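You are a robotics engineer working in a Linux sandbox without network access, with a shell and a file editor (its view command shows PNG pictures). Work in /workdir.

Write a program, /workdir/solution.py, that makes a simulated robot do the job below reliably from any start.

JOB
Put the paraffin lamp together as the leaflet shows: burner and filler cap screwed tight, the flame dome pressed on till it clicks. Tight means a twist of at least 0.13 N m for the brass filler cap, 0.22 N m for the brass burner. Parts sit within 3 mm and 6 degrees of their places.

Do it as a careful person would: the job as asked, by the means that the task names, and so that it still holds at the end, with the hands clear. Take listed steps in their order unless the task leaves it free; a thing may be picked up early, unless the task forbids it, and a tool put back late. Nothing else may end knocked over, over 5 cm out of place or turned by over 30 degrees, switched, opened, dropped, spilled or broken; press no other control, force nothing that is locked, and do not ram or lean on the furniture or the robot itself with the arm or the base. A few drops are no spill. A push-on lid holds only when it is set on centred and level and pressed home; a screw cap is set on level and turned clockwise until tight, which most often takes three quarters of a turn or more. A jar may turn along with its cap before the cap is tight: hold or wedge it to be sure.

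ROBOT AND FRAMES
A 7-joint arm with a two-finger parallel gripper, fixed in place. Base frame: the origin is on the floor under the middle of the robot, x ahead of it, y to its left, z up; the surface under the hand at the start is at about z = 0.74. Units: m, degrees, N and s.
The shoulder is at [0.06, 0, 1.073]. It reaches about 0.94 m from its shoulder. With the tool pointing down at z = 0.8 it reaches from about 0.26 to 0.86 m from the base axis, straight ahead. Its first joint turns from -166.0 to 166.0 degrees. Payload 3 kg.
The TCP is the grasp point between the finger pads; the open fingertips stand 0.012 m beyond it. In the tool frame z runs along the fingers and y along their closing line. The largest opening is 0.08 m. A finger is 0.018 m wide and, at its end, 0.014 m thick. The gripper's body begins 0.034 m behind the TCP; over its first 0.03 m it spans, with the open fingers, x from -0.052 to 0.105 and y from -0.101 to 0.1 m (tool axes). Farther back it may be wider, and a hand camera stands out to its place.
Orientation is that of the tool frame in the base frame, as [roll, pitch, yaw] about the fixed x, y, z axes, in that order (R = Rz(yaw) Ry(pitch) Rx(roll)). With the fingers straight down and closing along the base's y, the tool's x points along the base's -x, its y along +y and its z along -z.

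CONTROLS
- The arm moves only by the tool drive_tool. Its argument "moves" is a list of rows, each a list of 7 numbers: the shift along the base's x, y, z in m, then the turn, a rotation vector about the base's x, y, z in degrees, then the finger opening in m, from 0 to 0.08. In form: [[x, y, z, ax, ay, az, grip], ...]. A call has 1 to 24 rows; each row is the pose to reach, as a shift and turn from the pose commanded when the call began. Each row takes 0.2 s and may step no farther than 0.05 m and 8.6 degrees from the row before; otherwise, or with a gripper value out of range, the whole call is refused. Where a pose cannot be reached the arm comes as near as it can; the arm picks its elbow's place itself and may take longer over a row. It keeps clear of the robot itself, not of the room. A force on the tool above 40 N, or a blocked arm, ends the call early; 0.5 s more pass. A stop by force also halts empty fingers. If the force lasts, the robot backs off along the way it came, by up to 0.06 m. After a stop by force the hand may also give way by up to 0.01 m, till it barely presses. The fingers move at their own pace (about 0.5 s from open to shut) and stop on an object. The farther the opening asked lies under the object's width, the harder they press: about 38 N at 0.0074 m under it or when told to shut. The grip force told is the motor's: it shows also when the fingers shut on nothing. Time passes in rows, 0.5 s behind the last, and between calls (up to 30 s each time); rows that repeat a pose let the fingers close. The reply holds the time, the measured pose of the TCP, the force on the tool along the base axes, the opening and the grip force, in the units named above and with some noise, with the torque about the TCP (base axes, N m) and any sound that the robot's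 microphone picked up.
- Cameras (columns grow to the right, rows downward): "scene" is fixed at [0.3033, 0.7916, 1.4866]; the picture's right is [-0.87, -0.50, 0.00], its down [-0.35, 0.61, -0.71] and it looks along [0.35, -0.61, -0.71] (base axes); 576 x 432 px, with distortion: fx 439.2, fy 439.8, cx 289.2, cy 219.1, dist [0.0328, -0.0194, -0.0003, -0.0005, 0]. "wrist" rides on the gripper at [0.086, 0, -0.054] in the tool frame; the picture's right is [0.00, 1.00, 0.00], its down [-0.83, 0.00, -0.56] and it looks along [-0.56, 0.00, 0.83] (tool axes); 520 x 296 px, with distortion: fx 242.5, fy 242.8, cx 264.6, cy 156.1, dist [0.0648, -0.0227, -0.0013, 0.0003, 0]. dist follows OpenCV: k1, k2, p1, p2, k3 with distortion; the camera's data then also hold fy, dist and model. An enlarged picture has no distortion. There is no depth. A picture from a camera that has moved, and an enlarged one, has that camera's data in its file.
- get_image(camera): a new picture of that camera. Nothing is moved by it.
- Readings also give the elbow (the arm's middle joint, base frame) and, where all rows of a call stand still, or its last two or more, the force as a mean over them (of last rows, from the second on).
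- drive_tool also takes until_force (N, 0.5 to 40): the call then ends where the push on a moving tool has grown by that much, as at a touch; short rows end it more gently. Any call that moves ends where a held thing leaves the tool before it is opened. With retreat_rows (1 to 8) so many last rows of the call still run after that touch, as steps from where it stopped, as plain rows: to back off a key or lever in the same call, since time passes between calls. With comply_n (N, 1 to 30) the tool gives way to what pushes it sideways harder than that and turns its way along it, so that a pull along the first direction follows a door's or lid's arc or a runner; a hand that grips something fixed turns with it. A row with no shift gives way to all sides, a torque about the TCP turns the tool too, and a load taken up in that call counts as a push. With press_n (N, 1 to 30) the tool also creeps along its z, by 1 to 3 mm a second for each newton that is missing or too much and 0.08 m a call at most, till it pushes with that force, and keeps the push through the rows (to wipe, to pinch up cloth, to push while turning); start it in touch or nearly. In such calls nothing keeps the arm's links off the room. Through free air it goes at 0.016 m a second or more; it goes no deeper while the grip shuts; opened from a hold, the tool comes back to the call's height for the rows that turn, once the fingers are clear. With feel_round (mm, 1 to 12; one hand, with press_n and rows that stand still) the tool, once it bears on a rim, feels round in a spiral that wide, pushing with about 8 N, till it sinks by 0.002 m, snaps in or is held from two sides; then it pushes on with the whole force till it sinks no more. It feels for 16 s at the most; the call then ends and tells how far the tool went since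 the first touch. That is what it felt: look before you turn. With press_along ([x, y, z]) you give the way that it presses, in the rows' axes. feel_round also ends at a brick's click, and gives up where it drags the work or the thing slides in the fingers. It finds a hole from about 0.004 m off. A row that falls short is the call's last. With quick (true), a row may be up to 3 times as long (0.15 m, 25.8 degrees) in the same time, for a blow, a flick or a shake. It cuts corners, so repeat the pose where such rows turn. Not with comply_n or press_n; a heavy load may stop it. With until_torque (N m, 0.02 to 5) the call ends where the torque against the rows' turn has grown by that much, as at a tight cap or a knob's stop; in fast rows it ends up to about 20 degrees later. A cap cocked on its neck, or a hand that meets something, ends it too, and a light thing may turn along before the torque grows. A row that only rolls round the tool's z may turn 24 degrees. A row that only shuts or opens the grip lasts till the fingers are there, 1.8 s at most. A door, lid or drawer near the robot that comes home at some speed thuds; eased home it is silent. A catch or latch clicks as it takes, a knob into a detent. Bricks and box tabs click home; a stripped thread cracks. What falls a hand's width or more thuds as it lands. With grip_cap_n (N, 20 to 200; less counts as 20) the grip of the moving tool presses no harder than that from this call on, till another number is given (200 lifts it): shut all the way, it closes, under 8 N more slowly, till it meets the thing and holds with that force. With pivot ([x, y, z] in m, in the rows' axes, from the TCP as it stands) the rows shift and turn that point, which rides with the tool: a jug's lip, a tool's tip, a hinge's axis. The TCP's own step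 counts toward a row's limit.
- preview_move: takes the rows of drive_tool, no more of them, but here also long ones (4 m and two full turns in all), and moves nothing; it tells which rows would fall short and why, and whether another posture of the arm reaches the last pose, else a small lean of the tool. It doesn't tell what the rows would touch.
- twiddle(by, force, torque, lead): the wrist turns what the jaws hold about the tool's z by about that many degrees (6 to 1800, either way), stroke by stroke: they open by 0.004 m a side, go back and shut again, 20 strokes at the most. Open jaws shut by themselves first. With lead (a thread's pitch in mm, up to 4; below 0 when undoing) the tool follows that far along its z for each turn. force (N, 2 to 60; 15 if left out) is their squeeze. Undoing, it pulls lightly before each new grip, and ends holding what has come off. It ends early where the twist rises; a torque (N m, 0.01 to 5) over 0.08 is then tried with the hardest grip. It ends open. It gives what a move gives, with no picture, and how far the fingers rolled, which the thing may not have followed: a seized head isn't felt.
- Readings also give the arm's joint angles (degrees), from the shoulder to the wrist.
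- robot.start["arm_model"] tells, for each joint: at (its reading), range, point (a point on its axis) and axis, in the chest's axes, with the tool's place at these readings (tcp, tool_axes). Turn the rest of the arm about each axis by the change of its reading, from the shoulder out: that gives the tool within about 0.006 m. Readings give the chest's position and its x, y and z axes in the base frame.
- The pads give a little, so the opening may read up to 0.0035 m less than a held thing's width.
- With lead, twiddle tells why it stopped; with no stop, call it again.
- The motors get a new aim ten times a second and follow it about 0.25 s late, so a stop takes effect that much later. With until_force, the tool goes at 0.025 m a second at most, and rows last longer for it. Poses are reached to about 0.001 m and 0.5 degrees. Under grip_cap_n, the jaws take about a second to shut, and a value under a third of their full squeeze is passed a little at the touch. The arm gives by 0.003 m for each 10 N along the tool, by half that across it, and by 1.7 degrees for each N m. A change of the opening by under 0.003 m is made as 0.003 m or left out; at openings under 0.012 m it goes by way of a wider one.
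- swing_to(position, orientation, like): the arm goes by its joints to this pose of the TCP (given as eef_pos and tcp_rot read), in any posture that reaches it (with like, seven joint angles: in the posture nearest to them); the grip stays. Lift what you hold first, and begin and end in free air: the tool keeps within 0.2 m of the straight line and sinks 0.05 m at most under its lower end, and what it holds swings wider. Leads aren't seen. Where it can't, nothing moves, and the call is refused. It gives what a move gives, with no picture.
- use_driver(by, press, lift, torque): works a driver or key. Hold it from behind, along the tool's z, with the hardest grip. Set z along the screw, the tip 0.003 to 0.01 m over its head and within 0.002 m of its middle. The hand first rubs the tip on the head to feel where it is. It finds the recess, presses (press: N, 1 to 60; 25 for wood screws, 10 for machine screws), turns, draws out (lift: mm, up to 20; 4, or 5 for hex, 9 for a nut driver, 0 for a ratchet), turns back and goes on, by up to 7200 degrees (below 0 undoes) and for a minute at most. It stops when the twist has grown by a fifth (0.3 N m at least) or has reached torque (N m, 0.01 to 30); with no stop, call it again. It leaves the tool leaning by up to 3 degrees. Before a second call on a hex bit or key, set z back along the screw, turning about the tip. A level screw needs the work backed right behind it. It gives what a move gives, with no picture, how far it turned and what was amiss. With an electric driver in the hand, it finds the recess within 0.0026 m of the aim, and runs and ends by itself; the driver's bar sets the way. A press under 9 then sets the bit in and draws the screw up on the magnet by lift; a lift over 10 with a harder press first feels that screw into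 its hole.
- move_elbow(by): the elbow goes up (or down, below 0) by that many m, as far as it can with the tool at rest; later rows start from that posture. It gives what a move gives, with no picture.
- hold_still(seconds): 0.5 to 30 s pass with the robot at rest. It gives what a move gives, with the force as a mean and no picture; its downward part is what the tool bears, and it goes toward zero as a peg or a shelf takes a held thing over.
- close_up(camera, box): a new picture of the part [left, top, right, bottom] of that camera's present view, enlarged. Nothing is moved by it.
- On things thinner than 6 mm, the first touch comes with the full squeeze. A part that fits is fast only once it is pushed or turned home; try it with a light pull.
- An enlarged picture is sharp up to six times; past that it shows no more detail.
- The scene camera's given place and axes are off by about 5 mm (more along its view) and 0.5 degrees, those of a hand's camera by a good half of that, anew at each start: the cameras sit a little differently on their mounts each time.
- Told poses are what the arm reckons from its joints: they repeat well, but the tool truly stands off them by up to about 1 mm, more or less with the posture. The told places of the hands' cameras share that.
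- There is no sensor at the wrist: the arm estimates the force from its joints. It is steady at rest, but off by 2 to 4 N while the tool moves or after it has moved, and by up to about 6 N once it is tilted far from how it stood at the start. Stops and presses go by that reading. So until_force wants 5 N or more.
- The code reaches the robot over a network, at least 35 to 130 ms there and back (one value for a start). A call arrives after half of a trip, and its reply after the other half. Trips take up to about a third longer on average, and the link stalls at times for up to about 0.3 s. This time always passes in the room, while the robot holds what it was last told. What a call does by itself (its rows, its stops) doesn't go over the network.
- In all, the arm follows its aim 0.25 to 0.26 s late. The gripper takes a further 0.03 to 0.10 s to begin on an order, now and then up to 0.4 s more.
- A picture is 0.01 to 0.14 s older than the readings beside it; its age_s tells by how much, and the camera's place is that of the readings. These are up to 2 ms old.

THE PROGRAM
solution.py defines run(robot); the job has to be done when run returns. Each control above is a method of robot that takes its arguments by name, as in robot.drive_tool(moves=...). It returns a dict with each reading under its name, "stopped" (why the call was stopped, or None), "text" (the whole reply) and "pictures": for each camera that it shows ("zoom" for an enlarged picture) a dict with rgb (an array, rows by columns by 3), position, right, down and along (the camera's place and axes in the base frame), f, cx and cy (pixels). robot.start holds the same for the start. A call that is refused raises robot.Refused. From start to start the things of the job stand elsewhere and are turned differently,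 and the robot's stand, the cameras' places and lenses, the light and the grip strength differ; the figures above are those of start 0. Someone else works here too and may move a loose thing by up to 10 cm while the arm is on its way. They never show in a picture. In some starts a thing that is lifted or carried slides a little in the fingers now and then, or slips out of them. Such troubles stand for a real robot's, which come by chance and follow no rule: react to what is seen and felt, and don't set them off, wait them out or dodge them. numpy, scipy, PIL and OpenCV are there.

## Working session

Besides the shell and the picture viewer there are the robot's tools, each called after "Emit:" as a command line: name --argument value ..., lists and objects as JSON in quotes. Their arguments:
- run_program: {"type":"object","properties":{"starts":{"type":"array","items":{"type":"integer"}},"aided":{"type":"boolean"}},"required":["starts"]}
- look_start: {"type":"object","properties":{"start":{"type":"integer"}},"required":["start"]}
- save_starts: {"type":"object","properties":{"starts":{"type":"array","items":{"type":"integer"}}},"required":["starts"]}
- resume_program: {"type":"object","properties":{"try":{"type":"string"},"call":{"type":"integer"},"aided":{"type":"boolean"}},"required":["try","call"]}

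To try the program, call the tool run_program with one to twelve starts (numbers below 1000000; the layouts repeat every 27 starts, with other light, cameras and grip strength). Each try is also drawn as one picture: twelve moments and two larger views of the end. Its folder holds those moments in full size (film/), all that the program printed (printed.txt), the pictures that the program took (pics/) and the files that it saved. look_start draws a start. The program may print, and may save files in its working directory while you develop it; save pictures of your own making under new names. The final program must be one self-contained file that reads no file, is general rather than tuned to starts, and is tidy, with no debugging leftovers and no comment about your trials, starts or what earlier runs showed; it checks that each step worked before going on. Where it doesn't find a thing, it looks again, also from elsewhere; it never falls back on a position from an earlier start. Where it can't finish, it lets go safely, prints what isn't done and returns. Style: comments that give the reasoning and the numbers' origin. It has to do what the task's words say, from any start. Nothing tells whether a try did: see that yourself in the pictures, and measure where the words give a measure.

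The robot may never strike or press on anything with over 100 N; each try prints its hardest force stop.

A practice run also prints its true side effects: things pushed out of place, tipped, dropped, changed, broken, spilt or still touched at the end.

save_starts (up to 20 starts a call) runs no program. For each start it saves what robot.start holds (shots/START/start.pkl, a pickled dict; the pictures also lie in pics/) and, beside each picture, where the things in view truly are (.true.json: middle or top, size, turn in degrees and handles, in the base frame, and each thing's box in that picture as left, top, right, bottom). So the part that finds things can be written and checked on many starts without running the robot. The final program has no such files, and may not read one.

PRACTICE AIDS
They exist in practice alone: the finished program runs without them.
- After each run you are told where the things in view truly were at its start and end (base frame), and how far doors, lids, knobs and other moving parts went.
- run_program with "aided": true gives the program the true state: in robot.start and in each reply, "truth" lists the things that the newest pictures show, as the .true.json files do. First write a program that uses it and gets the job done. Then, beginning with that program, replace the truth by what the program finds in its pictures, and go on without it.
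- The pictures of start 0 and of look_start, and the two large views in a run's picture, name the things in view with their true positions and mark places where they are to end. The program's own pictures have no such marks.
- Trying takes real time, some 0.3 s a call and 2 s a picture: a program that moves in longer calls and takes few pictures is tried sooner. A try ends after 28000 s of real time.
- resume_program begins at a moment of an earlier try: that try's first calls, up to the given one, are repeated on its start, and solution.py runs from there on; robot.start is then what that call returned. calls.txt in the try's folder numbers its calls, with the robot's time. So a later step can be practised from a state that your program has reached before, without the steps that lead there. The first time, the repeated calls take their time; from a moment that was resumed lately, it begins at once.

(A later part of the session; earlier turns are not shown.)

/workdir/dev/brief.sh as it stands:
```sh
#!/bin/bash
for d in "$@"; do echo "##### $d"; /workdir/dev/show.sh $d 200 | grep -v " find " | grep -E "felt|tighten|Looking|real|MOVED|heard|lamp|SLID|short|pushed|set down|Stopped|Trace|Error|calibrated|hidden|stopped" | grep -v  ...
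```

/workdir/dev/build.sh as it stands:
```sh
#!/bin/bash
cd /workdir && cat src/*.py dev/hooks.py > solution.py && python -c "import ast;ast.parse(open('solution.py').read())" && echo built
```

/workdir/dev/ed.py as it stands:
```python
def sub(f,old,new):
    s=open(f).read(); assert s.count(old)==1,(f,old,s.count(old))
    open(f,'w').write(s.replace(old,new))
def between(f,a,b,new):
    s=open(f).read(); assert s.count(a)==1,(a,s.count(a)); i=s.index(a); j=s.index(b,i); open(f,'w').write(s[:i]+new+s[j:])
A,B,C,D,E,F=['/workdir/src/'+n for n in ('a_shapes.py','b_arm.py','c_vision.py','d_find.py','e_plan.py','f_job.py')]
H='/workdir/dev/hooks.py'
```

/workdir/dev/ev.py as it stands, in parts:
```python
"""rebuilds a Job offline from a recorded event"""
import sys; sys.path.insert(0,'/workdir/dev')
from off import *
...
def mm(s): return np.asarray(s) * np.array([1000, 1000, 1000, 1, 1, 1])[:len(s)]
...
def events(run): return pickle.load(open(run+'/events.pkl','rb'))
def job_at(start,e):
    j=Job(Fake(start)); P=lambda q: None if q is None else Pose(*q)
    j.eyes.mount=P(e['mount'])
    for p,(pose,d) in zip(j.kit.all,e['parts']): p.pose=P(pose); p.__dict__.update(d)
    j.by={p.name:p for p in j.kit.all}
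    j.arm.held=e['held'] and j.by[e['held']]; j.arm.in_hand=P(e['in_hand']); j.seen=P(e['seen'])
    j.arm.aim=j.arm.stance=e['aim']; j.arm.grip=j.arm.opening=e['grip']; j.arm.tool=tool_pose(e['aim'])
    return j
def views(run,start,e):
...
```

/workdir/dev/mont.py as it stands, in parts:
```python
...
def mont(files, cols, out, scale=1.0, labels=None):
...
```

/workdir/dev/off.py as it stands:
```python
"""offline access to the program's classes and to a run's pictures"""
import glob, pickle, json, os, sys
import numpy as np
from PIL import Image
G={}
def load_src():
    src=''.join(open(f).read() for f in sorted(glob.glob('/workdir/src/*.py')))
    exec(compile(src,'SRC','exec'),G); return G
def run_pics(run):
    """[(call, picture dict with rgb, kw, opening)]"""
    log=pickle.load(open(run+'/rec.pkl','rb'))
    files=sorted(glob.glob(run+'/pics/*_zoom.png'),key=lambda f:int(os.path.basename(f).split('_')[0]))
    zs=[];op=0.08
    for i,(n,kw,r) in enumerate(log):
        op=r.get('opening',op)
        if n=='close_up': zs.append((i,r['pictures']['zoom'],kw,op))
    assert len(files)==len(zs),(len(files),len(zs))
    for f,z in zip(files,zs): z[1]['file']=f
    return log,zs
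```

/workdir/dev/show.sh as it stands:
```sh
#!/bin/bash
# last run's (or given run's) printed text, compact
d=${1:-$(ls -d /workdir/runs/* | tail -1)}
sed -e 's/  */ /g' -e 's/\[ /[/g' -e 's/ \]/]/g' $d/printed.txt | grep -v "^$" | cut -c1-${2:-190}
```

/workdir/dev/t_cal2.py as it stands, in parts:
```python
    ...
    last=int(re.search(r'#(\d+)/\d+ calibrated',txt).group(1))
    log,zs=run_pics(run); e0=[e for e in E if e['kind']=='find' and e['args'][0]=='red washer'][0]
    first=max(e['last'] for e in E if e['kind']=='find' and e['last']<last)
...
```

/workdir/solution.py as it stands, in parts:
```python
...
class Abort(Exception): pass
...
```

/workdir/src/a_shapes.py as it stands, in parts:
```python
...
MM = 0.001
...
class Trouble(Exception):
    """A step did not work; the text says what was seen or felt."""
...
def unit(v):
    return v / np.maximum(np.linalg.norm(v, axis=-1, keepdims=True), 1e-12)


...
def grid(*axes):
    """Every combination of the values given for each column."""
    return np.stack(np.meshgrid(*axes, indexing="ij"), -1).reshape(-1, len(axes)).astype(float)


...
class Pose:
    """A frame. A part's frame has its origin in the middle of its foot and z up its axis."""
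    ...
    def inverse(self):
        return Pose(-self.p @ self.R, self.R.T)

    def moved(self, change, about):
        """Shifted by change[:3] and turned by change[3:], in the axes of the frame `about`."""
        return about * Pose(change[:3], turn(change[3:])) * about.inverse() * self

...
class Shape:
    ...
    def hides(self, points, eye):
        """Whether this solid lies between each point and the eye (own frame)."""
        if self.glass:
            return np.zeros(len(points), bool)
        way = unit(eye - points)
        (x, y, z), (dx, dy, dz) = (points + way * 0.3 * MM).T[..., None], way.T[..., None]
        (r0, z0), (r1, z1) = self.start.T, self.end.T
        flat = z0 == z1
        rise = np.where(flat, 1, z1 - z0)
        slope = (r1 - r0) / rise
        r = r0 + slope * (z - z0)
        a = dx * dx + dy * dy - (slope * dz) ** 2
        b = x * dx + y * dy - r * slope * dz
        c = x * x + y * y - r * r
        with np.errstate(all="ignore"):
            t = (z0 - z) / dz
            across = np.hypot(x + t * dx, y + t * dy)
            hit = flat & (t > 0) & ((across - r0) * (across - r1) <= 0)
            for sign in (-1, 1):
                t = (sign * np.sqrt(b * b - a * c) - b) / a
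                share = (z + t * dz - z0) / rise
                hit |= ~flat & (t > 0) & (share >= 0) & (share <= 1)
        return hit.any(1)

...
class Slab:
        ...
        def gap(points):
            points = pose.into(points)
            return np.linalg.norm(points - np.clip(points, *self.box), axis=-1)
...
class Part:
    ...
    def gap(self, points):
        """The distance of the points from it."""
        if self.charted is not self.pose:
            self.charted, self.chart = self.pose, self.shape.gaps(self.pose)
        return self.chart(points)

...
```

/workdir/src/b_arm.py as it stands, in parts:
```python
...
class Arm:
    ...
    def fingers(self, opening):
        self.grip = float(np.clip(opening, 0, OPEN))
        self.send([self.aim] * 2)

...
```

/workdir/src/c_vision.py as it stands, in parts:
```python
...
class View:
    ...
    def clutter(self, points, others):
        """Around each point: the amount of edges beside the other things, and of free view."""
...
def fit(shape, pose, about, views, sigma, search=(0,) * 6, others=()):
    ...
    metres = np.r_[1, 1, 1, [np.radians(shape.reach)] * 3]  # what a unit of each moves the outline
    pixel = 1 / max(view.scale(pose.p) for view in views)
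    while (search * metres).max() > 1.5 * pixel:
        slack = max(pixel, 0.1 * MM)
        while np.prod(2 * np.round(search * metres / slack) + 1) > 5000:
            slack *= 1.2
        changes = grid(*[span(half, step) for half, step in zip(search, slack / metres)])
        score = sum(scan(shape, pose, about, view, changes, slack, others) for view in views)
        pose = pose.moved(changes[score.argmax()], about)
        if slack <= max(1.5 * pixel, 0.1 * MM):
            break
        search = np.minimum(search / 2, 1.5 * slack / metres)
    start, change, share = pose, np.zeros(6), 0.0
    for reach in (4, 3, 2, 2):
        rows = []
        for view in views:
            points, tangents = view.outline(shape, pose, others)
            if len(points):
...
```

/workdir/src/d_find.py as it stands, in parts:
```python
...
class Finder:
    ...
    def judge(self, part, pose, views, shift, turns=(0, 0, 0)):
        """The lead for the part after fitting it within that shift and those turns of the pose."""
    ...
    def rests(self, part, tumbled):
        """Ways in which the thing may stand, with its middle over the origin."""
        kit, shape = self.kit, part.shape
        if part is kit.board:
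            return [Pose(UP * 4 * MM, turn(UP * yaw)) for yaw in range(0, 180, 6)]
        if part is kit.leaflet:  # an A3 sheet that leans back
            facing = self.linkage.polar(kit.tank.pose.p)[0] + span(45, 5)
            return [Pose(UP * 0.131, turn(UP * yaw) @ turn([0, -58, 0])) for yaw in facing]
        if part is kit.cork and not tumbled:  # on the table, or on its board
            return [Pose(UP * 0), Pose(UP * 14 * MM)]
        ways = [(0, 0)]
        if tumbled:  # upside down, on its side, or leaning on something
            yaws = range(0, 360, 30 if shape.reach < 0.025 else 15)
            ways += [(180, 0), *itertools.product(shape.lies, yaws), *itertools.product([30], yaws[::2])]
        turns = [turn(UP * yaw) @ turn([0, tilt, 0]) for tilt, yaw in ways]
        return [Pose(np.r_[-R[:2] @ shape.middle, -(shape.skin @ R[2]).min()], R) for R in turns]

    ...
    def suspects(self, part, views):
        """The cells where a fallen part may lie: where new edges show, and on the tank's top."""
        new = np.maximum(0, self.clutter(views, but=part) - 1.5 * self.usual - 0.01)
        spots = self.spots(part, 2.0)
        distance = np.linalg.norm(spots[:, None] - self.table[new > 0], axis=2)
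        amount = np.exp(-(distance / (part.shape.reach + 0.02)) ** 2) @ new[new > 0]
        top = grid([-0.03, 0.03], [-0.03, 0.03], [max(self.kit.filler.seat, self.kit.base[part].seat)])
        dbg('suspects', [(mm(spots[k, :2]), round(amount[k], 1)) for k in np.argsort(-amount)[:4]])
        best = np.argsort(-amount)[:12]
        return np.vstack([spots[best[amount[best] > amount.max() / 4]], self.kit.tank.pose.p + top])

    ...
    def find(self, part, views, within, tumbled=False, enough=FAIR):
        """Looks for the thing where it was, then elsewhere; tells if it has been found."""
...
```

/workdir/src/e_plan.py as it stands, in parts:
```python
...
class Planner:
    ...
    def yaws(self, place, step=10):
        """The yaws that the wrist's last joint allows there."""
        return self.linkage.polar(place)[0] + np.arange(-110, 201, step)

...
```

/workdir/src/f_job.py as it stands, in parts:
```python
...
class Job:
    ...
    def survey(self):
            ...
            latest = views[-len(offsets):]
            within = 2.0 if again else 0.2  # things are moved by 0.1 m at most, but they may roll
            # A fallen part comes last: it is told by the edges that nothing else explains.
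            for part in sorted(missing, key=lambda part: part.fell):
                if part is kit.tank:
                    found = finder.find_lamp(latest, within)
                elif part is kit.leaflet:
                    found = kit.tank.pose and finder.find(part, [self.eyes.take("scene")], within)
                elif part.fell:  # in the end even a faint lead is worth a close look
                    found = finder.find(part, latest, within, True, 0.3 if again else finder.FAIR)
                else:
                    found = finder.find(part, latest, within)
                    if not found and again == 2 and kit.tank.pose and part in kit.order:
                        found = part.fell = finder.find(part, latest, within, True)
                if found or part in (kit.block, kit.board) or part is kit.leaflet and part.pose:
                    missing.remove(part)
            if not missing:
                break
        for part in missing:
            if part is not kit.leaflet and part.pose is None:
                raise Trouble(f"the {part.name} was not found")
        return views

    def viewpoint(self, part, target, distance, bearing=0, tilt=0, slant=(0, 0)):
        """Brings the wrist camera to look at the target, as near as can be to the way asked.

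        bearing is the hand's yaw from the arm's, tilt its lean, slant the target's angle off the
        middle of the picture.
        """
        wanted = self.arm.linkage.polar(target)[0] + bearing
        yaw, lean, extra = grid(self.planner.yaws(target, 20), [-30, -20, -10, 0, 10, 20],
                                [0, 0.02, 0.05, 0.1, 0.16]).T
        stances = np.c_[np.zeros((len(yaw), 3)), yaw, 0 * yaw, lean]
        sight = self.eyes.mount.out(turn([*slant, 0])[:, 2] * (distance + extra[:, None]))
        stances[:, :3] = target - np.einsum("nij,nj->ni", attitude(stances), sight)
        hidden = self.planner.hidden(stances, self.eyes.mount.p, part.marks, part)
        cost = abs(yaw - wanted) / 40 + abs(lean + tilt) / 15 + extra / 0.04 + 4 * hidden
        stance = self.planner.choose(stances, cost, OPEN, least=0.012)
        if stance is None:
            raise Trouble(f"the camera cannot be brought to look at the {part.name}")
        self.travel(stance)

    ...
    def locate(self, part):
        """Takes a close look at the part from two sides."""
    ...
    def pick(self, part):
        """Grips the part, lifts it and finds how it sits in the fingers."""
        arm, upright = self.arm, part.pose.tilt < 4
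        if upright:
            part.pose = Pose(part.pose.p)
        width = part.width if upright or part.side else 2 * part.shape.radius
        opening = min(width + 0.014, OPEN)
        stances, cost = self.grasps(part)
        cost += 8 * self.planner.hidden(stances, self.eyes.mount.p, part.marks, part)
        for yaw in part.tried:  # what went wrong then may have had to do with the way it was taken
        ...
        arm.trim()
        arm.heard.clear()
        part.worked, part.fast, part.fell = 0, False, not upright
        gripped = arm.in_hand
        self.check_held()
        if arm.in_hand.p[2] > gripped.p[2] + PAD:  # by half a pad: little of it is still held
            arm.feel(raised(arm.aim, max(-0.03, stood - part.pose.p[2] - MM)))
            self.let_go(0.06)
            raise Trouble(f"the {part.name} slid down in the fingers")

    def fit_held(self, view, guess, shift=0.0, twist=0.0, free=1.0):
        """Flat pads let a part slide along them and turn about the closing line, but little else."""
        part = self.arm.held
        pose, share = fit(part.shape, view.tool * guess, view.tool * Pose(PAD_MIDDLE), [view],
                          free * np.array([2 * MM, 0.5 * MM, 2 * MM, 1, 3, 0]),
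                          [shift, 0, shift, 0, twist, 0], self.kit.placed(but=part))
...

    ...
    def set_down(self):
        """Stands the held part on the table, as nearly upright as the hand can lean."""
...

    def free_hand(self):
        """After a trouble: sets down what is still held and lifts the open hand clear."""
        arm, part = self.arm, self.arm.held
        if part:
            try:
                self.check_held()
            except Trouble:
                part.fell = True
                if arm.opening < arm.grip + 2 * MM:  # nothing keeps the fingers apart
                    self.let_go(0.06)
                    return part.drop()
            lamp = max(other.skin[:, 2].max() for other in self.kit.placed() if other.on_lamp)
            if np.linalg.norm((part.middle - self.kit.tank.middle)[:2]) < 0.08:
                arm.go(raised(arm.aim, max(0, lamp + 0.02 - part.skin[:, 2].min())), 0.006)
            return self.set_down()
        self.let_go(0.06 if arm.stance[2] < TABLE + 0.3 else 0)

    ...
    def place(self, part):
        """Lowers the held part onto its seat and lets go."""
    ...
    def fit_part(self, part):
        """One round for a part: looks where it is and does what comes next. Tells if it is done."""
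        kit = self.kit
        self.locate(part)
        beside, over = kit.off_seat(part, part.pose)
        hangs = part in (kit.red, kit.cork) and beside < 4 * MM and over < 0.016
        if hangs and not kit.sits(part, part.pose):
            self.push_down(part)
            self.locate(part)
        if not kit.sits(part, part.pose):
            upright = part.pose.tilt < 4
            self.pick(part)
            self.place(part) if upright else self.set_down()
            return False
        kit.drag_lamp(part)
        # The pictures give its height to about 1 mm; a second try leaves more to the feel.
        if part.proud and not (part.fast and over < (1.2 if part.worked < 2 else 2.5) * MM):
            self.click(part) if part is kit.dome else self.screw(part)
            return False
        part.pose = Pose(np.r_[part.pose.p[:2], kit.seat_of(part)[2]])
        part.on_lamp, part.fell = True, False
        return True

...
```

```bash
cd /workdir && cat > /tmp/e1.py <<'EOF'
import sys; sys.path.insert(0,'/workdir/dev')
from ed import *
sub(D, "            ways += [(180, 0), *itertools.product(shape.lies, yaws), *itertools.product([30], yaws[::2])]\n",
"""            ways += [(180, 0), *grid(shape.lies or [60], yaws), *grid([30], yaws[::2])]
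""")
sub(D, '''        new = np.maximum(0, self.clutter(views, but=part) - 1.5 * self.usual - 0.01)
        spots = self.spots(part, 2.0)
''', '''        spots = self.spots(part, 2.0)
        if part.pose is None:  # it has lain so from the outset
            return spots
        new = np.maximum(0, self.clutter(views, but=part) - 1.5 * self.usual - 0.01)
''')
between(F, "                elif part.fell:  # in the end", "                if found or part in (kit.block", '''                else:
                    found = not part.fell and finder.find(part, latest, within)
                    if not found and (part.fell or again and kit.tank.pose and part in kit.order):
                        # In the end even a faint lead is worth a close look.
                        enough = 0.3 if again + part.fell > 1 else finder.FAIR
                        found = finder.find(part, latest, within, True, enough)
                        part.fell = part.fell or found
''')
EOF
python /tmp/e1.py && cat > dev/t_lean.py <<'EOF'
import sys,time; sys.path.insert(0,'/workdir/dev')
from ev import *
run=sys.argv[1]; start,E=events(run)
seen=set()
for e in E:
    if e['kind']=='find' and e['args'][0]=='red washer' and str(e['args'][1]) not in seen:
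        seen.add(str(e['args'][1]))
        get=views(run,start,e); V=[get(k) for k in e['args'][1][1]]
        j=job_at(start,e); t=time.time(); j.kit.red.pose=None
        j.finder.find(j.kit.red,V,2.0,True); print('   %.0f s'%(time.time()-t), flush=True)
EOF
python dev/t_lean.py runs/038_start39
```

```text
find red washer 0.72 (array([718.2,  64.7, 750.5]), 66) 
   42 s
find red washer 0.71 (array([718.9,  65.4, 750. ]), 64) 
   45 s
find red washer 0.82 (array([718.6,  64.7, 750.3]), 65) 
   58 s
```

```bash
cd /workdir && dev/build.sh
```

```text
built
```

Emit:
run_program --starts '[39,34,66,32]' --aided true

```text
start 39: the program ran to its end; ended at 834 s after 689 calls; force stops 0; side effects: none; picture: runs/039_start39/film.png
truly, at the start (base frame, m): paraffin lamp tank middle [0.549, 0.25, 0.787], turned -54.0 degrees; small red washer middle [0.718, 0.066, 0.753], turned -14.0 degrees; wick tube middle [0.805, 0.154, 0.777], turned -120.0 degrees; cork washer middle [0.519, 0.079, 0.756], turned -68.0 degrees; shade ring middle [0.768, 0.016, 0.747], turned -78.0 degrees; chimney holder middle [0.469, 0.488, 0.748], turned 48.0 degrees; glass chimney middle [0.64, 0.515, 0.81], turned -45.0 degrees; lamp shade middle [0.57, -0.133, 0.789], turned 173.0 degrees; brass filler cap middle [0.815, -0.254, 0.748], turned -16.0 degrees; brass burner middle [0.722, 0.438, 0.757], turned -121.0 degrees; steel flame dome middle [0.765, 0.308, 0.751], turned -72.0 degrees; washer board middle [0.528, 0.056, 0.747], turned -68.0 degrees
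truly, at the end (base frame, m): paraffin lamp tank middle [0.549, 0.249, 0.787], turned -56.0 degrees; shade ring middle [0.548, 0.249, 0.851], turned -69.0 degrees; chimney holder middle [0.548, 0.249, 0.856], turned 15.0 degrees; glass chimney middle [0.548, 0.249, 0.922], turned 10.0 degrees; lamp shade middle [0.548, 0.249, 0.897], turned -172.0 degrees; washer board middle [0.528, 0.055, 0.747], turned -69.0 degrees

start 34: the program ran to its end; ended at 788 s after 632 calls; force stops 0; side effects: none; picture: runs/039_start34/film.png
truly, at the start (base frame, m): paraffin lamp tank middle [0.721, 0.122, 0.787], turned -99.0 degrees; small red washer middle [0.755, -0.083, 0.746], turned -150.0 degrees; wick tube middle [0.694, 0.234, 0.777], turned -169.0 degrees; cork washer middle [0.492, 0.055, 0.756], turned -95.0 degrees; shade ring middle [0.78, -0.082, 0.747], turned -72.0 degrees; chimney holder middle [0.488, 0.385, 0.748], turned -161.0 degrees; glass chimney middle [0.714, 0.456, 0.81], turned -48.0 degrees; lamp shade middle [0.779, -0.269, 0.789], turned 93.0 degrees; brass filler cap middle [0.537, -0.141, 0.748], turned -79.0 degrees; brass burner middle [0.811, 0.314, 0.757], turned -34.0 degrees; steel flame dome middle [0.593, 0.623, 0.751], turned -116.0 degrees; washer board middle [0.49, 0.03, 0.747], turned -95.0 degrees
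truly, at the end (base frame, m): paraffin lamp tank middle [0.721, 0.121, 0.787], turned -99.0 degrees; shade ring middle [0.721, 0.121, 0.851], turned -78.0 degrees; chimney holder middle [0.721, 0.121, 0.856], turned 148.0 degrees; glass chimney middle [0.721, 0.121, 0.922], turned -2.0 degrees; lamp shade middle [0.722, 0.12, 0.897], turned 91.0 degrees; steel flame dome middle [0.721, 0.121, 0.869], turned -135.0 degrees; washer board middle [0.49, 0.03, 0.747], turned -95.0 degrees

start 66: the program ran to its end; ended at 465 s after 632 calls; force stops 0; side effects: none; picture: runs/039_start66/film.png
truly, at the start (base frame, m): paraffin lamp tank middle [0.549, 0.25, 0.787], turned -54.0 degrees; small red washer middle [0.718, 0.066, 0.753], turned -14.0 degrees; wick tube middle [0.805, 0.154, 0.777], turned -120.0 degrees; cork washer middle [0.519, 0.079, 0.756], turned -68.0 degrees; shade ring middle [0.768, 0.016, 0.747], turned -78.0 degrees; chimney holder middle [0.469, 0.488, 0.748], turned 48.0 degrees; glass chimney middle [0.64, 0.515, 0.81], turned -45.0 degrees; lamp shade middle [0.57, -0.133, 0.789], turned 173.0 degrees; brass filler cap middle [0.815, -0.254, 0.748], turned -16.0 degrees; brass burner middle [0.722, 0.438, 0.757], turned -121.0 degrees; steel flame dome middle [0.765, 0.308, 0.751], turned -72.0 degrees; washer board middle [0.528, 0.056, 0.747], turned -68.0 degrees
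truly, at the end (base frame, m): paraffin lamp tank middle [0.549, 0.25, 0.787], turned -54.0 degrees; small red washer middle [0.732, 0.053, 0.745], turned -25.0 degrees; wick tube middle [0.805, 0.154, 0.777], turned -120.0 degrees; cork washer middle [0.519, 0.079, 0.756], turned -68.0 degrees; shade ring middle [0.768, 0.016, 0.747], turned -78.0 degrees; chimney holder middle [0.469, 0.488, 0.748], turned 48.0 degrees; glass chimney middle [0.64, 0.515, 0.81], turned -45.0 degrees; lamp shade middle [0.57, -0.133, 0.789], turned 173.0 degrees; brass filler cap middle [0.815, -0.254, 0.748], turned -16.0 degrees; brass burner middle [0.722, 0.438, 0.757], turned -121.0 degrees; steel flame dome middle [0.765, 0.308, 0.751], turned -72.0 degrees; washer board middle [0.528, 0.056, 0.747], turned -68.0 degrees

start 32: the program ran to its end; ended at 934 s after 831 calls; force stops 0; side effects: none; picture: runs/039_start32/film.png
truly, at the start (base frame, m): paraffin lamp tank middle [0.39, -0.301, 0.787], turned -141.0 degrees; small red washer middle [0.583, -0.446, 0.742], turned -79.0 degrees; wick tube middle [0.686, -0.253, 0.777], turned 149.0 degrees; cork washer middle [0.436, -0.49, 0.756], turned -155.0 degrees; shade ring middle [0.479, -0.647, 0.747], turned -151.0 degrees; chimney holder middle [0.773, -0.199, 0.748], turned -54.0 degrees; glass chimney middle [0.668, -0.333, 0.81], turned 126.0 degrees; lamp shade middle [0.281, -0.745, 0.789], turned 90.0 degrees; brass filler cap middle [0.136, -0.44, 0.748], turned 53.0 degrees; brass burner middle [0.604, -0.566, 0.757], turned -74.0 degrees; steel flame dome middle [0.552, -0.076, 0.751], turned 101.0 degrees; washer board middle [0.414, -0.501, 0.747], turned -155.0 degrees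; wick block middle [0.587, -0.233, 0.763], turned -135.0 degrees
truly, at the end (base frame, m): paraffin lamp tank middle [0.389, -0.301, 0.787], turned -141.0 degrees; wick tube middle [0.389, -0.301, 0.831], turned -143.0 degrees; shade ring middle [0.389, -0.301, 0.851], turned -59.0 degrees; chimney holder middle [0.389, -0.301, 0.856], turned -101.0 degrees; glass chimney middle [0.389, -0.3, 0.922], turned -178.0 degrees; lamp shade middle [0.39, -0.301, 0.897], turned 68.0 degrees; steel flame dome middle [0.389, -0.301, 0.869], turned 51.0 degrees; wick block middle [0.587, -0.233, 0.763], turned -135.0 degrees
```

```bash
cd /workdir; dev/brief.sh runs/039_start39 runs/039_start34 runs/039_start32; dev/show.sh runs/039_start66 220 | grep -v -E " find (tank|leaflet|shade|glass|wick|chimney|cork|washer b|burner|flame|filler)| filler \[" | head -90
```

```text
##### runs/039_start39
#114/0 calibrated 0.94 [0.4 -0.6 -2.] [1.9 -1.5 -0.1] [547.6 248.9 739.9] [547.6 248.9 820.1] [578.5 205.8 820.1] T[549,250] y-54 t0 z740
Looking again: the red washer is no longer seen in the fingers.
#134/17 SLID
#134/17 set down red washer [702.6 162.3 759. -35. 0. 30.]
#196/35 SLID
 #216 MOVED small red washer [0.579, 0.207, 0.83] t17 -> [0.58, 0.207, 0.822] t0, tcp [0.5786, 0.206, 0.8374] t=226.9
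#216/42 pushed [0.1 -0.3 1.3 0. -0.2 0.2] [0.7, -1.2, 2.1] T[580,207] y21 t0 z820
#294/62 tightened True T[579,206] y156 t0 z824 T[549,249] y-55 t0 z740
#463/116 tightened True T[549,249] y-153 t0 z824 T[549,249] y-56 t0 z740
#493/128 SLID
 #594 drive_tool t=721.5 p=[0.5483, 0.2477, 0.8927] F=[-0.2, -0.8, 0.8] o=0.0 g=24.7 | heard: snap
#672/196 SLID
The lamp is put together.
real 1208 s, cpu 192 s {'drive_tool': (235, 502), 'close_up': (385, 166), 'move_elbow': (5, 4), 'drive_tool/until_force': (56, 176), 'drive_tool/press_n': (8, 104)}
real peak MB 409
##### runs/039_start34
#116/0 calibrated 0.93 [1. -0.1 -0.8] [1.9 1.6 4.7] [721.1 121.9 739.9] [721.3 121.9 819.9] [712.9 69.6 820.] T[721,122] y-99 t0 z740
#225/41 tightened True T[713,69] y-81 t0 z824 T[721,121] y-99 t0 z740
#264/56 SLID
#401/96 tightened True T[721,121] y-9 t0 z824 T[721,121] y-99 t0 z740
#434/109 SLID
 #534 drive_tool t=668.0 p=[0.7218, 0.1207, 0.8925] F=[-1.2, 0.7, 2.3] o=0.0 g=28.3 | heard: snap
#615/176 SLID
The lamp is put together.
real 1189 s, cpu 187 s {'drive_tool': (214, 473), 'close_up': (357, 184), 'move_elbow': (1, 1), 'drive_tool/until_force': (52, 174), 'drive_tool/press_n': (8, 104)}
real peak MB 409
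##### runs/039_start32
#70/0 calibrated 0.91 [-0.8 0.1 -2.3] [0.1 0.5 2.1] [390.2 -300. 740.] [390.2 -300.1 820.1] [349.3 -333.7 820.2] T[390,-301] y-141 t0 z740
 #115 MOVED brass filler cap [0.136, -0.44, 0.748] t0 -> [0.088, -0.483, 0.748] t0, tcp [0.1371, -0.4393, 0.8099] t=135.9
 #116 MOVED brass filler cap [0.088, -0.483, 0.748] t0 -> [0.077, -0.492, 0.748] t1, tcp None t=None
 #117 MOVED brass filler cap [0.077, -0.492, 0.748] t1 -> [0.071, -0.498, 0.748] t0, tcp None t=None
Looking again: the filler cap is not where it was.
#177/28 SLID
 #178 drive_tool t=180.4 p=[0.0847, -0.4941, 0.886] F=[0.6, -0.2, 0.6] o=0.0186 g=0.1 | stopped in row 5: the held thing left the tool
Looking again: the filler cap slipped out of the fingers.
Looking again: the filler cap is not where it was.
#328/68 tightened True T[349,-335] y50 t0 z824 T[390,-301] y-141 t0 z740
 #436 drive_tool t=465.7 p=[0.6048, -0.5654, 0.8041] F=[0.0, 0.4, 0.2] o=0.0218 g=0.1 | stopped in row 5: the held thing left the tool
Looking again: the burner slipped out of the fingers.
#499/130 SLID
#555/139 tightened True T[389,-301] y-10 t0 z824 T[389,-301] y-141 t0 z740
 #584 drive_tool t=650.5 p=[0.4644, -0.581, 0.7874] F=[-1.0, -1.2, 0.5] o=0.0 g=23.1 | stopped in row 5: the held thing left the tool
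Looking again: the shade ring slipped out of the fingers.
#643/169 SLID
 #737 drive_tool t=815.3 p=[0.3896, -0.2998, 0.8926] F=[-0.2, 0.3, 2.9] o=0.0 g=22.4 | heard: snap
#815/236 SLID
The lamp is put together.
real 1291 s, cpu 165 s {'drive_tool': (265, 552), 'close_up': (495, 224), 'drive_tool/until_force': (57, 175), 'move_elbow': (6, 5), 'drive_tool/press_n': (8, 104)}
real peak MB 336
#35/0 find red washer 0.05 (array([698.2, -629.1, 740.]), 0) T[718,66] y-14 t65 z737
#81/0 find red washer 0.65 (array([720.6, 63.7, 740.]), 0) T[718,66] y-14 t65 z737
#117/0 calibrated 0.88 [1.9 0.6 -4.1] [1.5 0.5 -0.6] [548.4 250.2 739.9] [548.5 250.2 820.] [579.3 207. 820.] T[549,250] y-54 t0 z740
#117/0 find red washer 0.39 (array([719.6, 67.9, 740.1]), 0) T[718,66] y-14 t65 z737
== red washer call 117 t=89.7
#124/14 study red washer 0.86 [719.6 64.1 750.7] moved [-1. 0.4 10.6] tilt 64.9 T[718,66] y-14 t65 z737
#124/14 grasp red washer [710.3 73.4 759. -44.8 -0. -24.]
#128/15 measure red washer [719.8 64.4 750.4] moved [-0.1 0.5 0.] share 0.71 T[718,66] y-14 t65 z737
#132/15 gripped 26.0 0.5 [-0. -0. -0.4 -0.3 0.2 -0.1]
#134/15 in hand [-10.7 5.5 10.2] seen [0. 0. 0.] [0. -0. 0.]
#137/16 held red washer [0. -0. -0.] [0. -0. 0.] share 0.00 was 0.00 o 26.0 [722.7 68.6] 783.5 T[718,66] y-12 t65 z767
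Looking again: the red washer is no longer seen in the fingers.
#138/17 held red washer [0. 0. 0.] [0. -0. 0.] share 0.00 was 0.00 o 26.0 [722.7 68.6] 783.5 T[718,66] y-12 t65 z767
#177/17 find red washer 0.78 (array([732.3, 53.9, 739.3]), 0) T[732,53] y-25 t12 z739
#183/31 study red washer 0.78 [732. 53.7 742.2] moved [-0.2 -0.3 2.2] tilt 14.0 T[732,53] y-25 t12 z739
Looking again: the hand has no room to grip the red washer.
#221/31 find red washer 0.93 (array([730.7, 52.2, 742.1]), 14) T[732,53] y-25 t12 z739
#227/45 study red washer 0.81 [732.2 53.6 742.1] moved [1.4 1.4 -1.2] tilt 13.9 T[732,53] y-25 t12 z739
Looking again: the hand has no room to grip the red washer.
#265/45 find red washer 0.93 (array([730.8, 53. , 742.]), 14) T[732,53] y-25 t12 z739
#271/59 study red washer 0.93 [732.1 53.5 741.8] moved [1.3 0.4 -1.5] tilt 12.7 T[732,53] y-25 t12 z739
Looking again: the hand has no room to grip the red washer.
#309/59 find red washer 0.91 (array([731.1, 52.5, 741.4]), 13) T[732,53] y-25 t12 z739
#316/73 study red washer 0.85 [732.1 53.4 742.] moved [1. 0.9 -1.] tilt 13.1 T[732,53] y-25 t12 z739
Looking again: the hand has no room to grip the red washer.
#354/73 find red washer 0.94 (array([730.8, 52.9, 741.8]), 13) T[732,53] y-25 t12 z739
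#360/87 study red washer 0.96 [732.1 53.4 741.9] moved [1.3 0.6 -1.2] tilt 12.7 T[732,53] y-25 t12 z739
Looking again: the hand has no room to grip the red washer.
#399/87 find red washer 0.93 (array([731.1, 52.8, 741.4]), 13) T[732,53] y-25 t12 z739
#406/101 study red washer 0.96 [732. 53.5 741.9] moved [0.9 0.7 -1.] tilt 12.8 T[732,53] y-25 t12 z739
Looking again: the hand has no room to grip the red washer.
#444/101 find red washer 0.92 (array([731. , 53. , 741.6]), 13) T[732,53] y-25 t12 z739
#450/115 study red washer 0.82 [732.1 53.4 742.2] moved [1.1 0.5 -0.8] tilt 13.8 T[732,53] y-25 t12 z739
Looking again: the hand has no room to grip the red washer.
#487/115 find red washer 0.91 (array([730.8, 52.2, 741.8]), 14) T[732,53] y-25 t12 z739
#494/129 study red washer 0.84 [732.3 53.6 741.6] moved [1.5 1.4 -1.6] tilt 13.2 T[732,53] y-25 t12 z739
Looking again: the hand has no room to grip the red washer.
#531/129 find red washer 0.91 (array([731. , 52.9, 741.5]), 13) T[732,53] y-25 t12 z739
#540/143 study red washer 0.90 [732.2 53.6 741.5] moved [1.2 0.7 -1.5] tilt 12.8 T[732,53] y-25 t12 z739
Looking again: the hand has no room to grip the red washer.
#578/143 find red washer 0.93 (array([731.2, 53.3, 741.4]), 13) T[732,53] y-25 t12 z739
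#584/157 study red washer 0.93 [732. 53.3 742.1] moved [0.8 0. -0.9] tilt 12.8 T[732,53] y-25 t12 z739
Looking again: the hand has no room to grip the red washer.
#621/157 find red washer 0.92 (array([731. , 53.2, 741.9]), 13) T[732,53] y-25 t12 z739
#628/171 study red washer 0.96 [732.1 53.5 741.7] moved [1.1 0.4 -1.3] tilt 12.6 T[732,53] y-25 t12 z739
Looking again: the hand has no room to grip the red washer.
Stopped: it went wrong too often. Not done: red washer, filler cap, wick tube, cork washer, burner, shade ring, chimney holder, flame dome, glass chimney, shade.
real 725 s, cpu 165 s {'drive_tool': (112, 231), 'close_up': (510, 258), 'move_elbow': (8, 8), 'drive_tool/until_force': (2, 2)}
real peak MB 404
```

```bash
cd /workdir && cat dev/mont.py; ls runs/039_start66/ov | sed -n 10,22p; ls runs/039_start66/pics | grep -E "^1(2[6-9]|3[0-9])" ; dev/show.sh runs/039_start39 220 | sed -n '/== red/,/== filler/p' | grep -v " find " | head -40
```

```text
import sys, numpy as np
from PIL import Image, ImageDraw
def mont(files, cols, out, scale=1.0, labels=None):
    ims=[Image.open(f).convert('RGB') if isinstance(f,str) else Image.fromarray(f) for f in files]
    ims=[i.resize((int(i.width*scale),int(i.height*scale)),Image.LANCZOS) for i in ims]
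    w=max(i.width for i in ims);h=max(i.height for i in ims)
    rows=(len(ims)+cols-1)//cols
    M=Image.new('RGB',(w*cols,h*rows))
    for k,i in enumerate(ims):
        M.paste(i,((k%cols)*w,(k//cols)*h))
        lab = labels[k] if labels else (files[k] if isinstance(files[k],str) else str(k))
        ImageDraw.Draw(M).text(((k%cols)*w+3,(k//cols)*h+3),str(lab)[-40:],fill=(255,255,0))
    M.save(out)
if __name__=='__main__':
    mont(sys.argv[4:],int(sys.argv[2]),sys.argv[1],float(sys.argv[3]))
010.jpg
011.jpg
012.jpg
013.jpg
014.jpg
015.jpg
016.jpg
017.jpg
018.jpg
019.jpg
020.jpg
021.jpg
022.jpg
128_zoom.json
128_zoom.png
129_zoom.json
129_zoom.png
132_zoom.json
132_zoom.png
133_zoom.json
133_zoom.png
137_zoom.json
137_zoom.png
138_zoom.json
138_zoom.png
== red washer call 114 t=113.0
#120/14 study red washer 0.85 [718.7 64. 751.9] moved [2.4 1.6 -1.9] tilt 65.0 T[718,66] y-14 t65 z737
#120/14 grasp red washer [709.4 73.2 760.2 -44.6 -0. -24.]
#124/15 measure red washer [718.6 63.9 751.8] moved [-0.3 -0. 0.] share 0.92 T[718,66] y-14 t65 z737
#128/15 gripped 26.1 0.3 [0.1 -0.1 0.2 -0.1 -0.2 -0.1]
#130/15 in hand [-11.7 4.9 10.1] seen [0. 0. 0.] [0. -0. 0.]
#132/16 held red washer [14.3 -0.1 5.9] [-0.6 -4.2 1.4] share 0.45 was 0.00 o 26.1 [721.5 66.2] 785.8 T[718,65] y-14 t63 z767
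Looking again: the red washer is no longer seen in the fingers.
#134/17 held red washer [12.8 -0. 7.] [-1. -5.8 1.9] share 0.48 was 0.00 o 26.1 [721.5 66.2] 785.8 T[718,65] y-14 t63 z767
#134/17 SLID
#134/17 set down red washer [702.6 162.3 759. -35. 0. 30.]
#137/17 released tilt 20.6 over -1.8 T[703,162] y-20 t2 z740
#175/17 filler [578.3 204.7 820.1] [255.6 29.]
#182/31 study red washer 0.95 [702. 161.3 740.1] moved [1.3 0.3 -4.6] tilt 0.1 T[703,162] y-20 t0 z740
#182/31 grasp red washer [702. 161.3 752.5 14.1 0. 0.]
#185/32 measure red washer [702.1 161.2 740.3] moved [0.2 -0.1 0.] share 0.99 T[703,162] y-20 t0 z740
#188/32 touch True [-0.2 -0.7 -0.2 0. 0.1 0.1]
#191/33 measure red washer [702.1 161.4 740.7] moved [0.6 0.3 0.] share 1.00 T[703,162] y-20 t0 z740
#192/33 gripped 26.3 0.8 [0.2 0.5 0. 0. 0.1 0.]
#193/34 measure red washer [702.2 161.3 740.7] moved [0. -0.1 -0.] share 0.86 T[703,162] y-20 t0 z740
#193/34 in hand [0. -0.4 12.1] seen [-1.4 0. 1.1] [-0. -0.3 -0.]
#196/35 held red washer [-0.7 -0. 1.] [0.4 -0.4 0.] share 0.98 was 0.18 o 26.3 [702.7 161.8] 771.1 T[703,162] y-20 t0 z770
#196/35 SLID
#199/36 held red washer [0.4 0. -0.3] [0.1 0.4 0.] share 0.95 was 0.95 o 26.3 [577.9 204.5] 858.1 T[578,205] y27 t1 z858
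#200/37 measure filler neck [578.5 206.3 820.1] moved [0.1 1.5 0.] share 0.94 
#203/38 held red washer [0.3 -0. -0.2] [0.1 0.3 0.] share 0.96 was 0.95 o 26.3 [578.5 206.1] 838.3 T[579,206] y27 t0 z838
#203/38 over [0. -0.2 0.2 -0.1 0.1 -0.2] T[579,206] y27 t0 z838 
#204/38 down [0.6 0.1 -0.5 -0.1 0.1 -0.3] [0.0, -0.7, 1.9] T[579,207] y19 t17 z823
#213/42 study red washer 0.96 [578.7 206.1 828.5] moved [0.2 -0.2 8.4] tilt 16.7 T[579,207] y19 t17 z823
 #216 MOVED small red washer [0.579, 0.207, 0.83] t17 -> [0.58, 0.207, 0.822] t0, tcp [0.5786, 0.206, 0.8374] t=226.9
#216/42 pushed [0.1 -0.3 1.3 0. -0.2 0.2] [0.7, -1.2, 2.1] T[580,207] y21 t0 z820
#224/46 study red washer 0.94 [578.7 206.6 820.] moved [0.2 0.3 -0.1] tilt 0.4 T[580,207] y21 t0 z820
== filler cap call 224 t=237.1
```

```bash
cd /workdir && python dev/mont.py dev/m1.png 3 1.0 runs/039_start66/ov/013.jpg runs/039_start66/ov/014.jpg runs/039_start66/ov/015.jpg runs/039_start66/pics/133_zoom.png runs/039_start66/pics/137_zoom.png runs/039_start66/ov/030.jpg && echo ok
```

```text
ok
```

View /workdir/dev/m1.png

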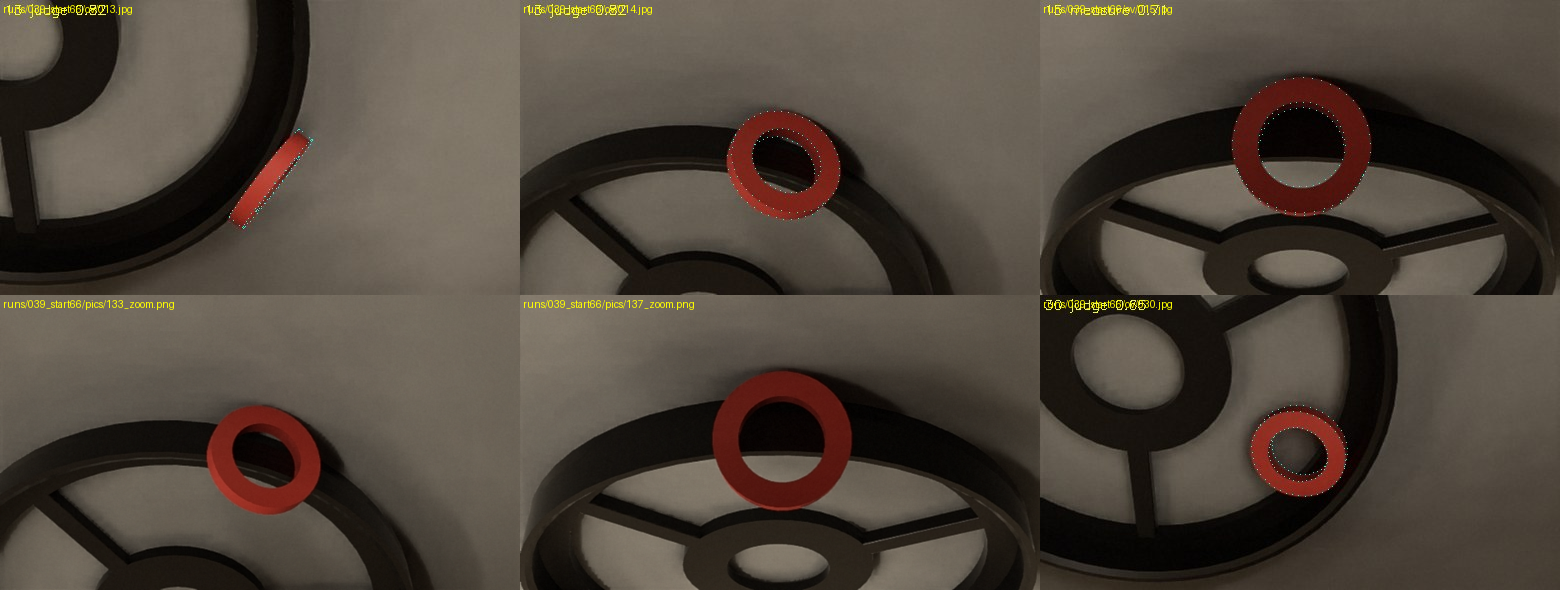

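```bash
cd /workdir && cat > /tmp/v.py <<'EOF'
import sys; sys.path.insert(0,'/workdir/dev')
from ev import *
from mont import mont
files=[];labs=[]
for run,ids in (('runs/039_start66',(133,134,137)),('runs/039_start39',(129,130,132))):
    log,zs=run_pics(run)
    for i,p,kw,op in zs:
        if i in ids: files.append(p['file']); labs.append('%s #%d %s'%(run[-2:],i,kw['box']))
print(labs)
mont(files,3,'dev/m1.png',1.0,labs)
EOF
python /tmp/v.py
```

```text
['66 #133 [150, 166, 378, 296]', '66 #134 [150, 166, 378, 296]', '66 #137 [161, 165, 390, 296]', '39 #129 [151, 163, 385, 296]', '39 #130 [151, 163, 385, 296]', '39 #132 [161, 162, 396, 296]']
```

View /workdir/dev/m1.png

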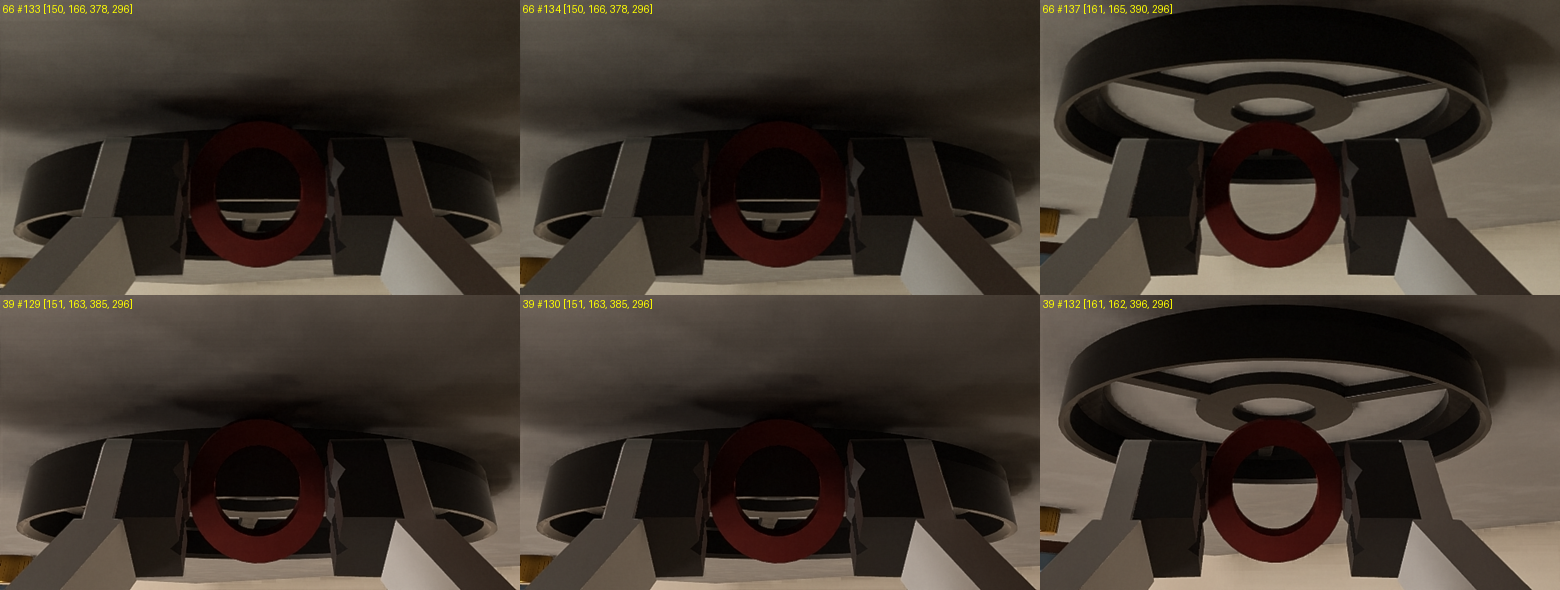

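```bash
cd /workdir && cat > /tmp/e1.py <<'EOF'
import sys; sys.path.insert(0,'/workdir/dev')
from ed import *
sub(A, '''        way = unit(eye - points)
''', '''        way, far = unit(eye - points), np.linalg.norm(eye - points, axis=1, keepdims=True)
''')
sub(A, "hit = flat & (t > 0) & ((across", "hit = flat & (t > 0) & (t < far) & ((across")
sub(A, "hit |= ~flat & (t > 0) & (share", "hit |= ~flat & (t > 0) & (t < far) & (share")
sub(C, '''        pose = pose.moved(changes[score.argmax()], about)
        if slack''', '''        if score.any():
            pose = pose.moved(changes[score.argmax()], about)
        if slack''')
sub(F, '''        """Grips the part, lifts it and finds how it sits in the fingers."""''', '''        """Grips the part, lifts it and finds how it sits in the fingers; False if there is no room."""''')
sub(F, '''        if stance is None:
            raise Trouble(f"the hand has no room to grip the {part.name}")
''', '''        if stance is None:
            return False
''')
sub(F, '''            raise Trouble(f"the {part.name} slid down in the fingers")
''', '''            raise Trouble(f"the {part.name} slid down in the fingers")
        return True
''')
sub(F, '''    def free_hand(self):''', '''    def make_room(self, part):
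        """Sets aside the loose part that is nearest to one which the hand cannot get at."""
        loose = [other for other in self.kit.order if other is not part and not other.on_lamp]
        gaps = [other.gap(part.skin).min() for other in loose]
        if min(gaps, default=1) < 0.1:  # half the hand's width
            other = loose[np.argmin(gaps)]
            self.locate(other)
            part.fell = True  # it may rest on the other one
            if self.pick(other):
                return self.set_down()
        raise Trouble(f"the hand has no room to grip the {part.name}")

    def free_hand(self):''')
sub(F, '''            self.pick(part)
            self.place(part) if upright else self.set_down()
''', '''            if not self.pick(part):
                self.make_room(part)
            elif upright:
                self.place(part)
            else:
                self.set_down()
''')
EOF
python /tmp/e1.py && dev/build.sh && cat > /tmp/v.py <<'EOF'
import sys; sys.path.insert(0,'/workdir/dev')
from ev import *
for run,n in (('runs/039_start66',134),('runs/039_start39',130)):
    start,E=events(run)
    e=[e for e in E if e['kind']=='check_held'][0]
    m=[e for e in E if e['kind']=='measure'][0]
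    j=job_at(start,e); get=views(run,start,e); view=get(n); red=j.kit.red
    red.pose=Pose(*m['after'][-1])
    s,pose=j.finder.judge(red,red.pose,[view],3*MM,(12,12,0))
    ih=view.tool.inverse()*pose; print(s,mm(ih.p),mm(pose.p),pose.tilt)
    j.seen=j.fit_held(view,ih)[0]; j.arm.in_hand=ih
    v2=get(e['last']); print(j.fit_held(v2,j.seen,free=0)[1], j.fit_held(v2,j.seen)[1])
EOF
python /tmp/v.py; cat runs/039_start66/calls.txt | sed -n 170,200p | cut -c1-150; ls runs/039_start66
```

```text
built
0.03658178872224237 [-8.1 -0.3 11.2] [719.   64.7 751.3] 65.4734864886178
0.8782608695652174 0.8771929824561403
0.06031160771930721 [-9.  -0.3 13. ] [718.4  63.3 752. ] 64.88797055892068
0.7457627118644068 0.8898305084745762
170 148.3 s close_up
171 148.4 s close_up
172 148.5 s close_up
173 148.6 s close_up
174 148.6 s close_up
175 148.7 s close_up
176 148.8 s close_up
177 149.5 s close_up
178 155.0 s drive_tool
179 155.1 s close_up
180 155.1 s close_up
181 159.3 s drive_tool
182 159.3 s close_up
183 159.4 s close_up
184 163.8 s drive_tool
185 165.8 s drive_tool
186 166.8 s drive_tool
187 170.0 s drive_tool
188 170.1 s close_up
189 170.1 s close_up
190 170.2 s close_up
191 170.3 s close_up
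192 170.4 s close_up
193 170.5 s close_up
194 170.6 s close_up
195 170.6 s close_up
196 170.7 s close_up
197 170.8 s close_up
198 173.1 s drive_tool
199 173.2 s close_up
200 173.3 s close_up
calls.txt
ck_red_washer.pkl
events.pkl
film
film.png
ov
pics
printed.txt
rec.pkl
solution.py
```

```bash
cd /workdir && python - <<'EOF'
import pickle, numpy as np
ck=pickle.load(open('runs/039_start66/ck_red_washer.pkl','rb'))
ck['aim']=None; ck['call']=178
pose,d=ck['parts'][-1]; d['fell']=True
ck['parts'][-1]=((np.array([.732,.054,.74]),np.eye(3)),d)
pickle.dump(ck,open('dev/ck66.pkl','wb'))
open('dev/resume.txt','w').write('/workdir/dev/ck66.pkl')
EOF
cat >> solution.py <<'EOF'
_cp = checkpoint
def checkpoint(job, name):
    _cp(job, name)
    if name == 'filler cap': raise Abort('enough')
EOF
```

```text
(no output)
```

Emit:
resume_program --try "runs/039_start66" --call 178 --aided true

```text
start 66: the program ran to its end; ended at 242 s after 73 calls; force stops 0; side effects: none; picture: runs/040_start66/film.png
truly, at the start (base frame, m): paraffin lamp tank middle [0.549, 0.25, 0.787], turned -54.0 degrees; small red washer middle [0.718, 0.066, 0.753], turned -14.0 degrees; wick tube middle [0.805, 0.154, 0.777], turned -120.0 degrees; cork washer middle [0.519, 0.079, 0.756], turned -68.0 degrees; shade ring middle [0.768, 0.016, 0.747], turned -78.0 degrees; chimney holder middle [0.469, 0.488, 0.748], turned 48.0 degrees; glass chimney middle [0.64, 0.515, 0.81], turned -45.0 degrees; lamp shade middle [0.57, -0.133, 0.789], turned 173.0 degrees; brass filler cap middle [0.815, -0.254, 0.748], turned -16.0 degrees; brass burner middle [0.722, 0.438, 0.757], turned -121.0 degrees; steel flame dome middle [0.765, 0.308, 0.751], turned -72.0 degrees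; washer board middle [0.528, 0.056, 0.747], turned -68.0 degrees
truly, at the end (base frame, m): paraffin lamp tank middle [0.549, 0.25, 0.787], turned -54.0 degrees; small red washer middle [0.58, 0.207, 0.822], turned 100.0 degrees; wick tube middle [0.805, 0.154, 0.777], turned -120.0 degrees; cork washer middle [0.519, 0.079, 0.756], turned -68.0 degrees; shade ring middle [0.697, 0.172, 0.747], turned -121.0 degrees; chimney holder middle [0.469, 0.488, 0.748], turned 48.0 degrees; glass chimney middle [0.64, 0.515, 0.81], turned -45.0 degrees; lamp shade middle [0.57, -0.133, 0.789], turned 173.0 degrees; brass filler cap middle [0.815, -0.254, 0.748], turned -16.0 degrees; brass burner middle [0.722, 0.438, 0.757], turned -121.0 degrees; steel flame dome middle [0.765, 0.308, 0.751], turned -72.0 degrees; washer board middle [0.528, 0.056, 0.747], turned -68.0 degrees; wick block middle [0.58, 0.4, 0.763], turned -90.0 degrees
```

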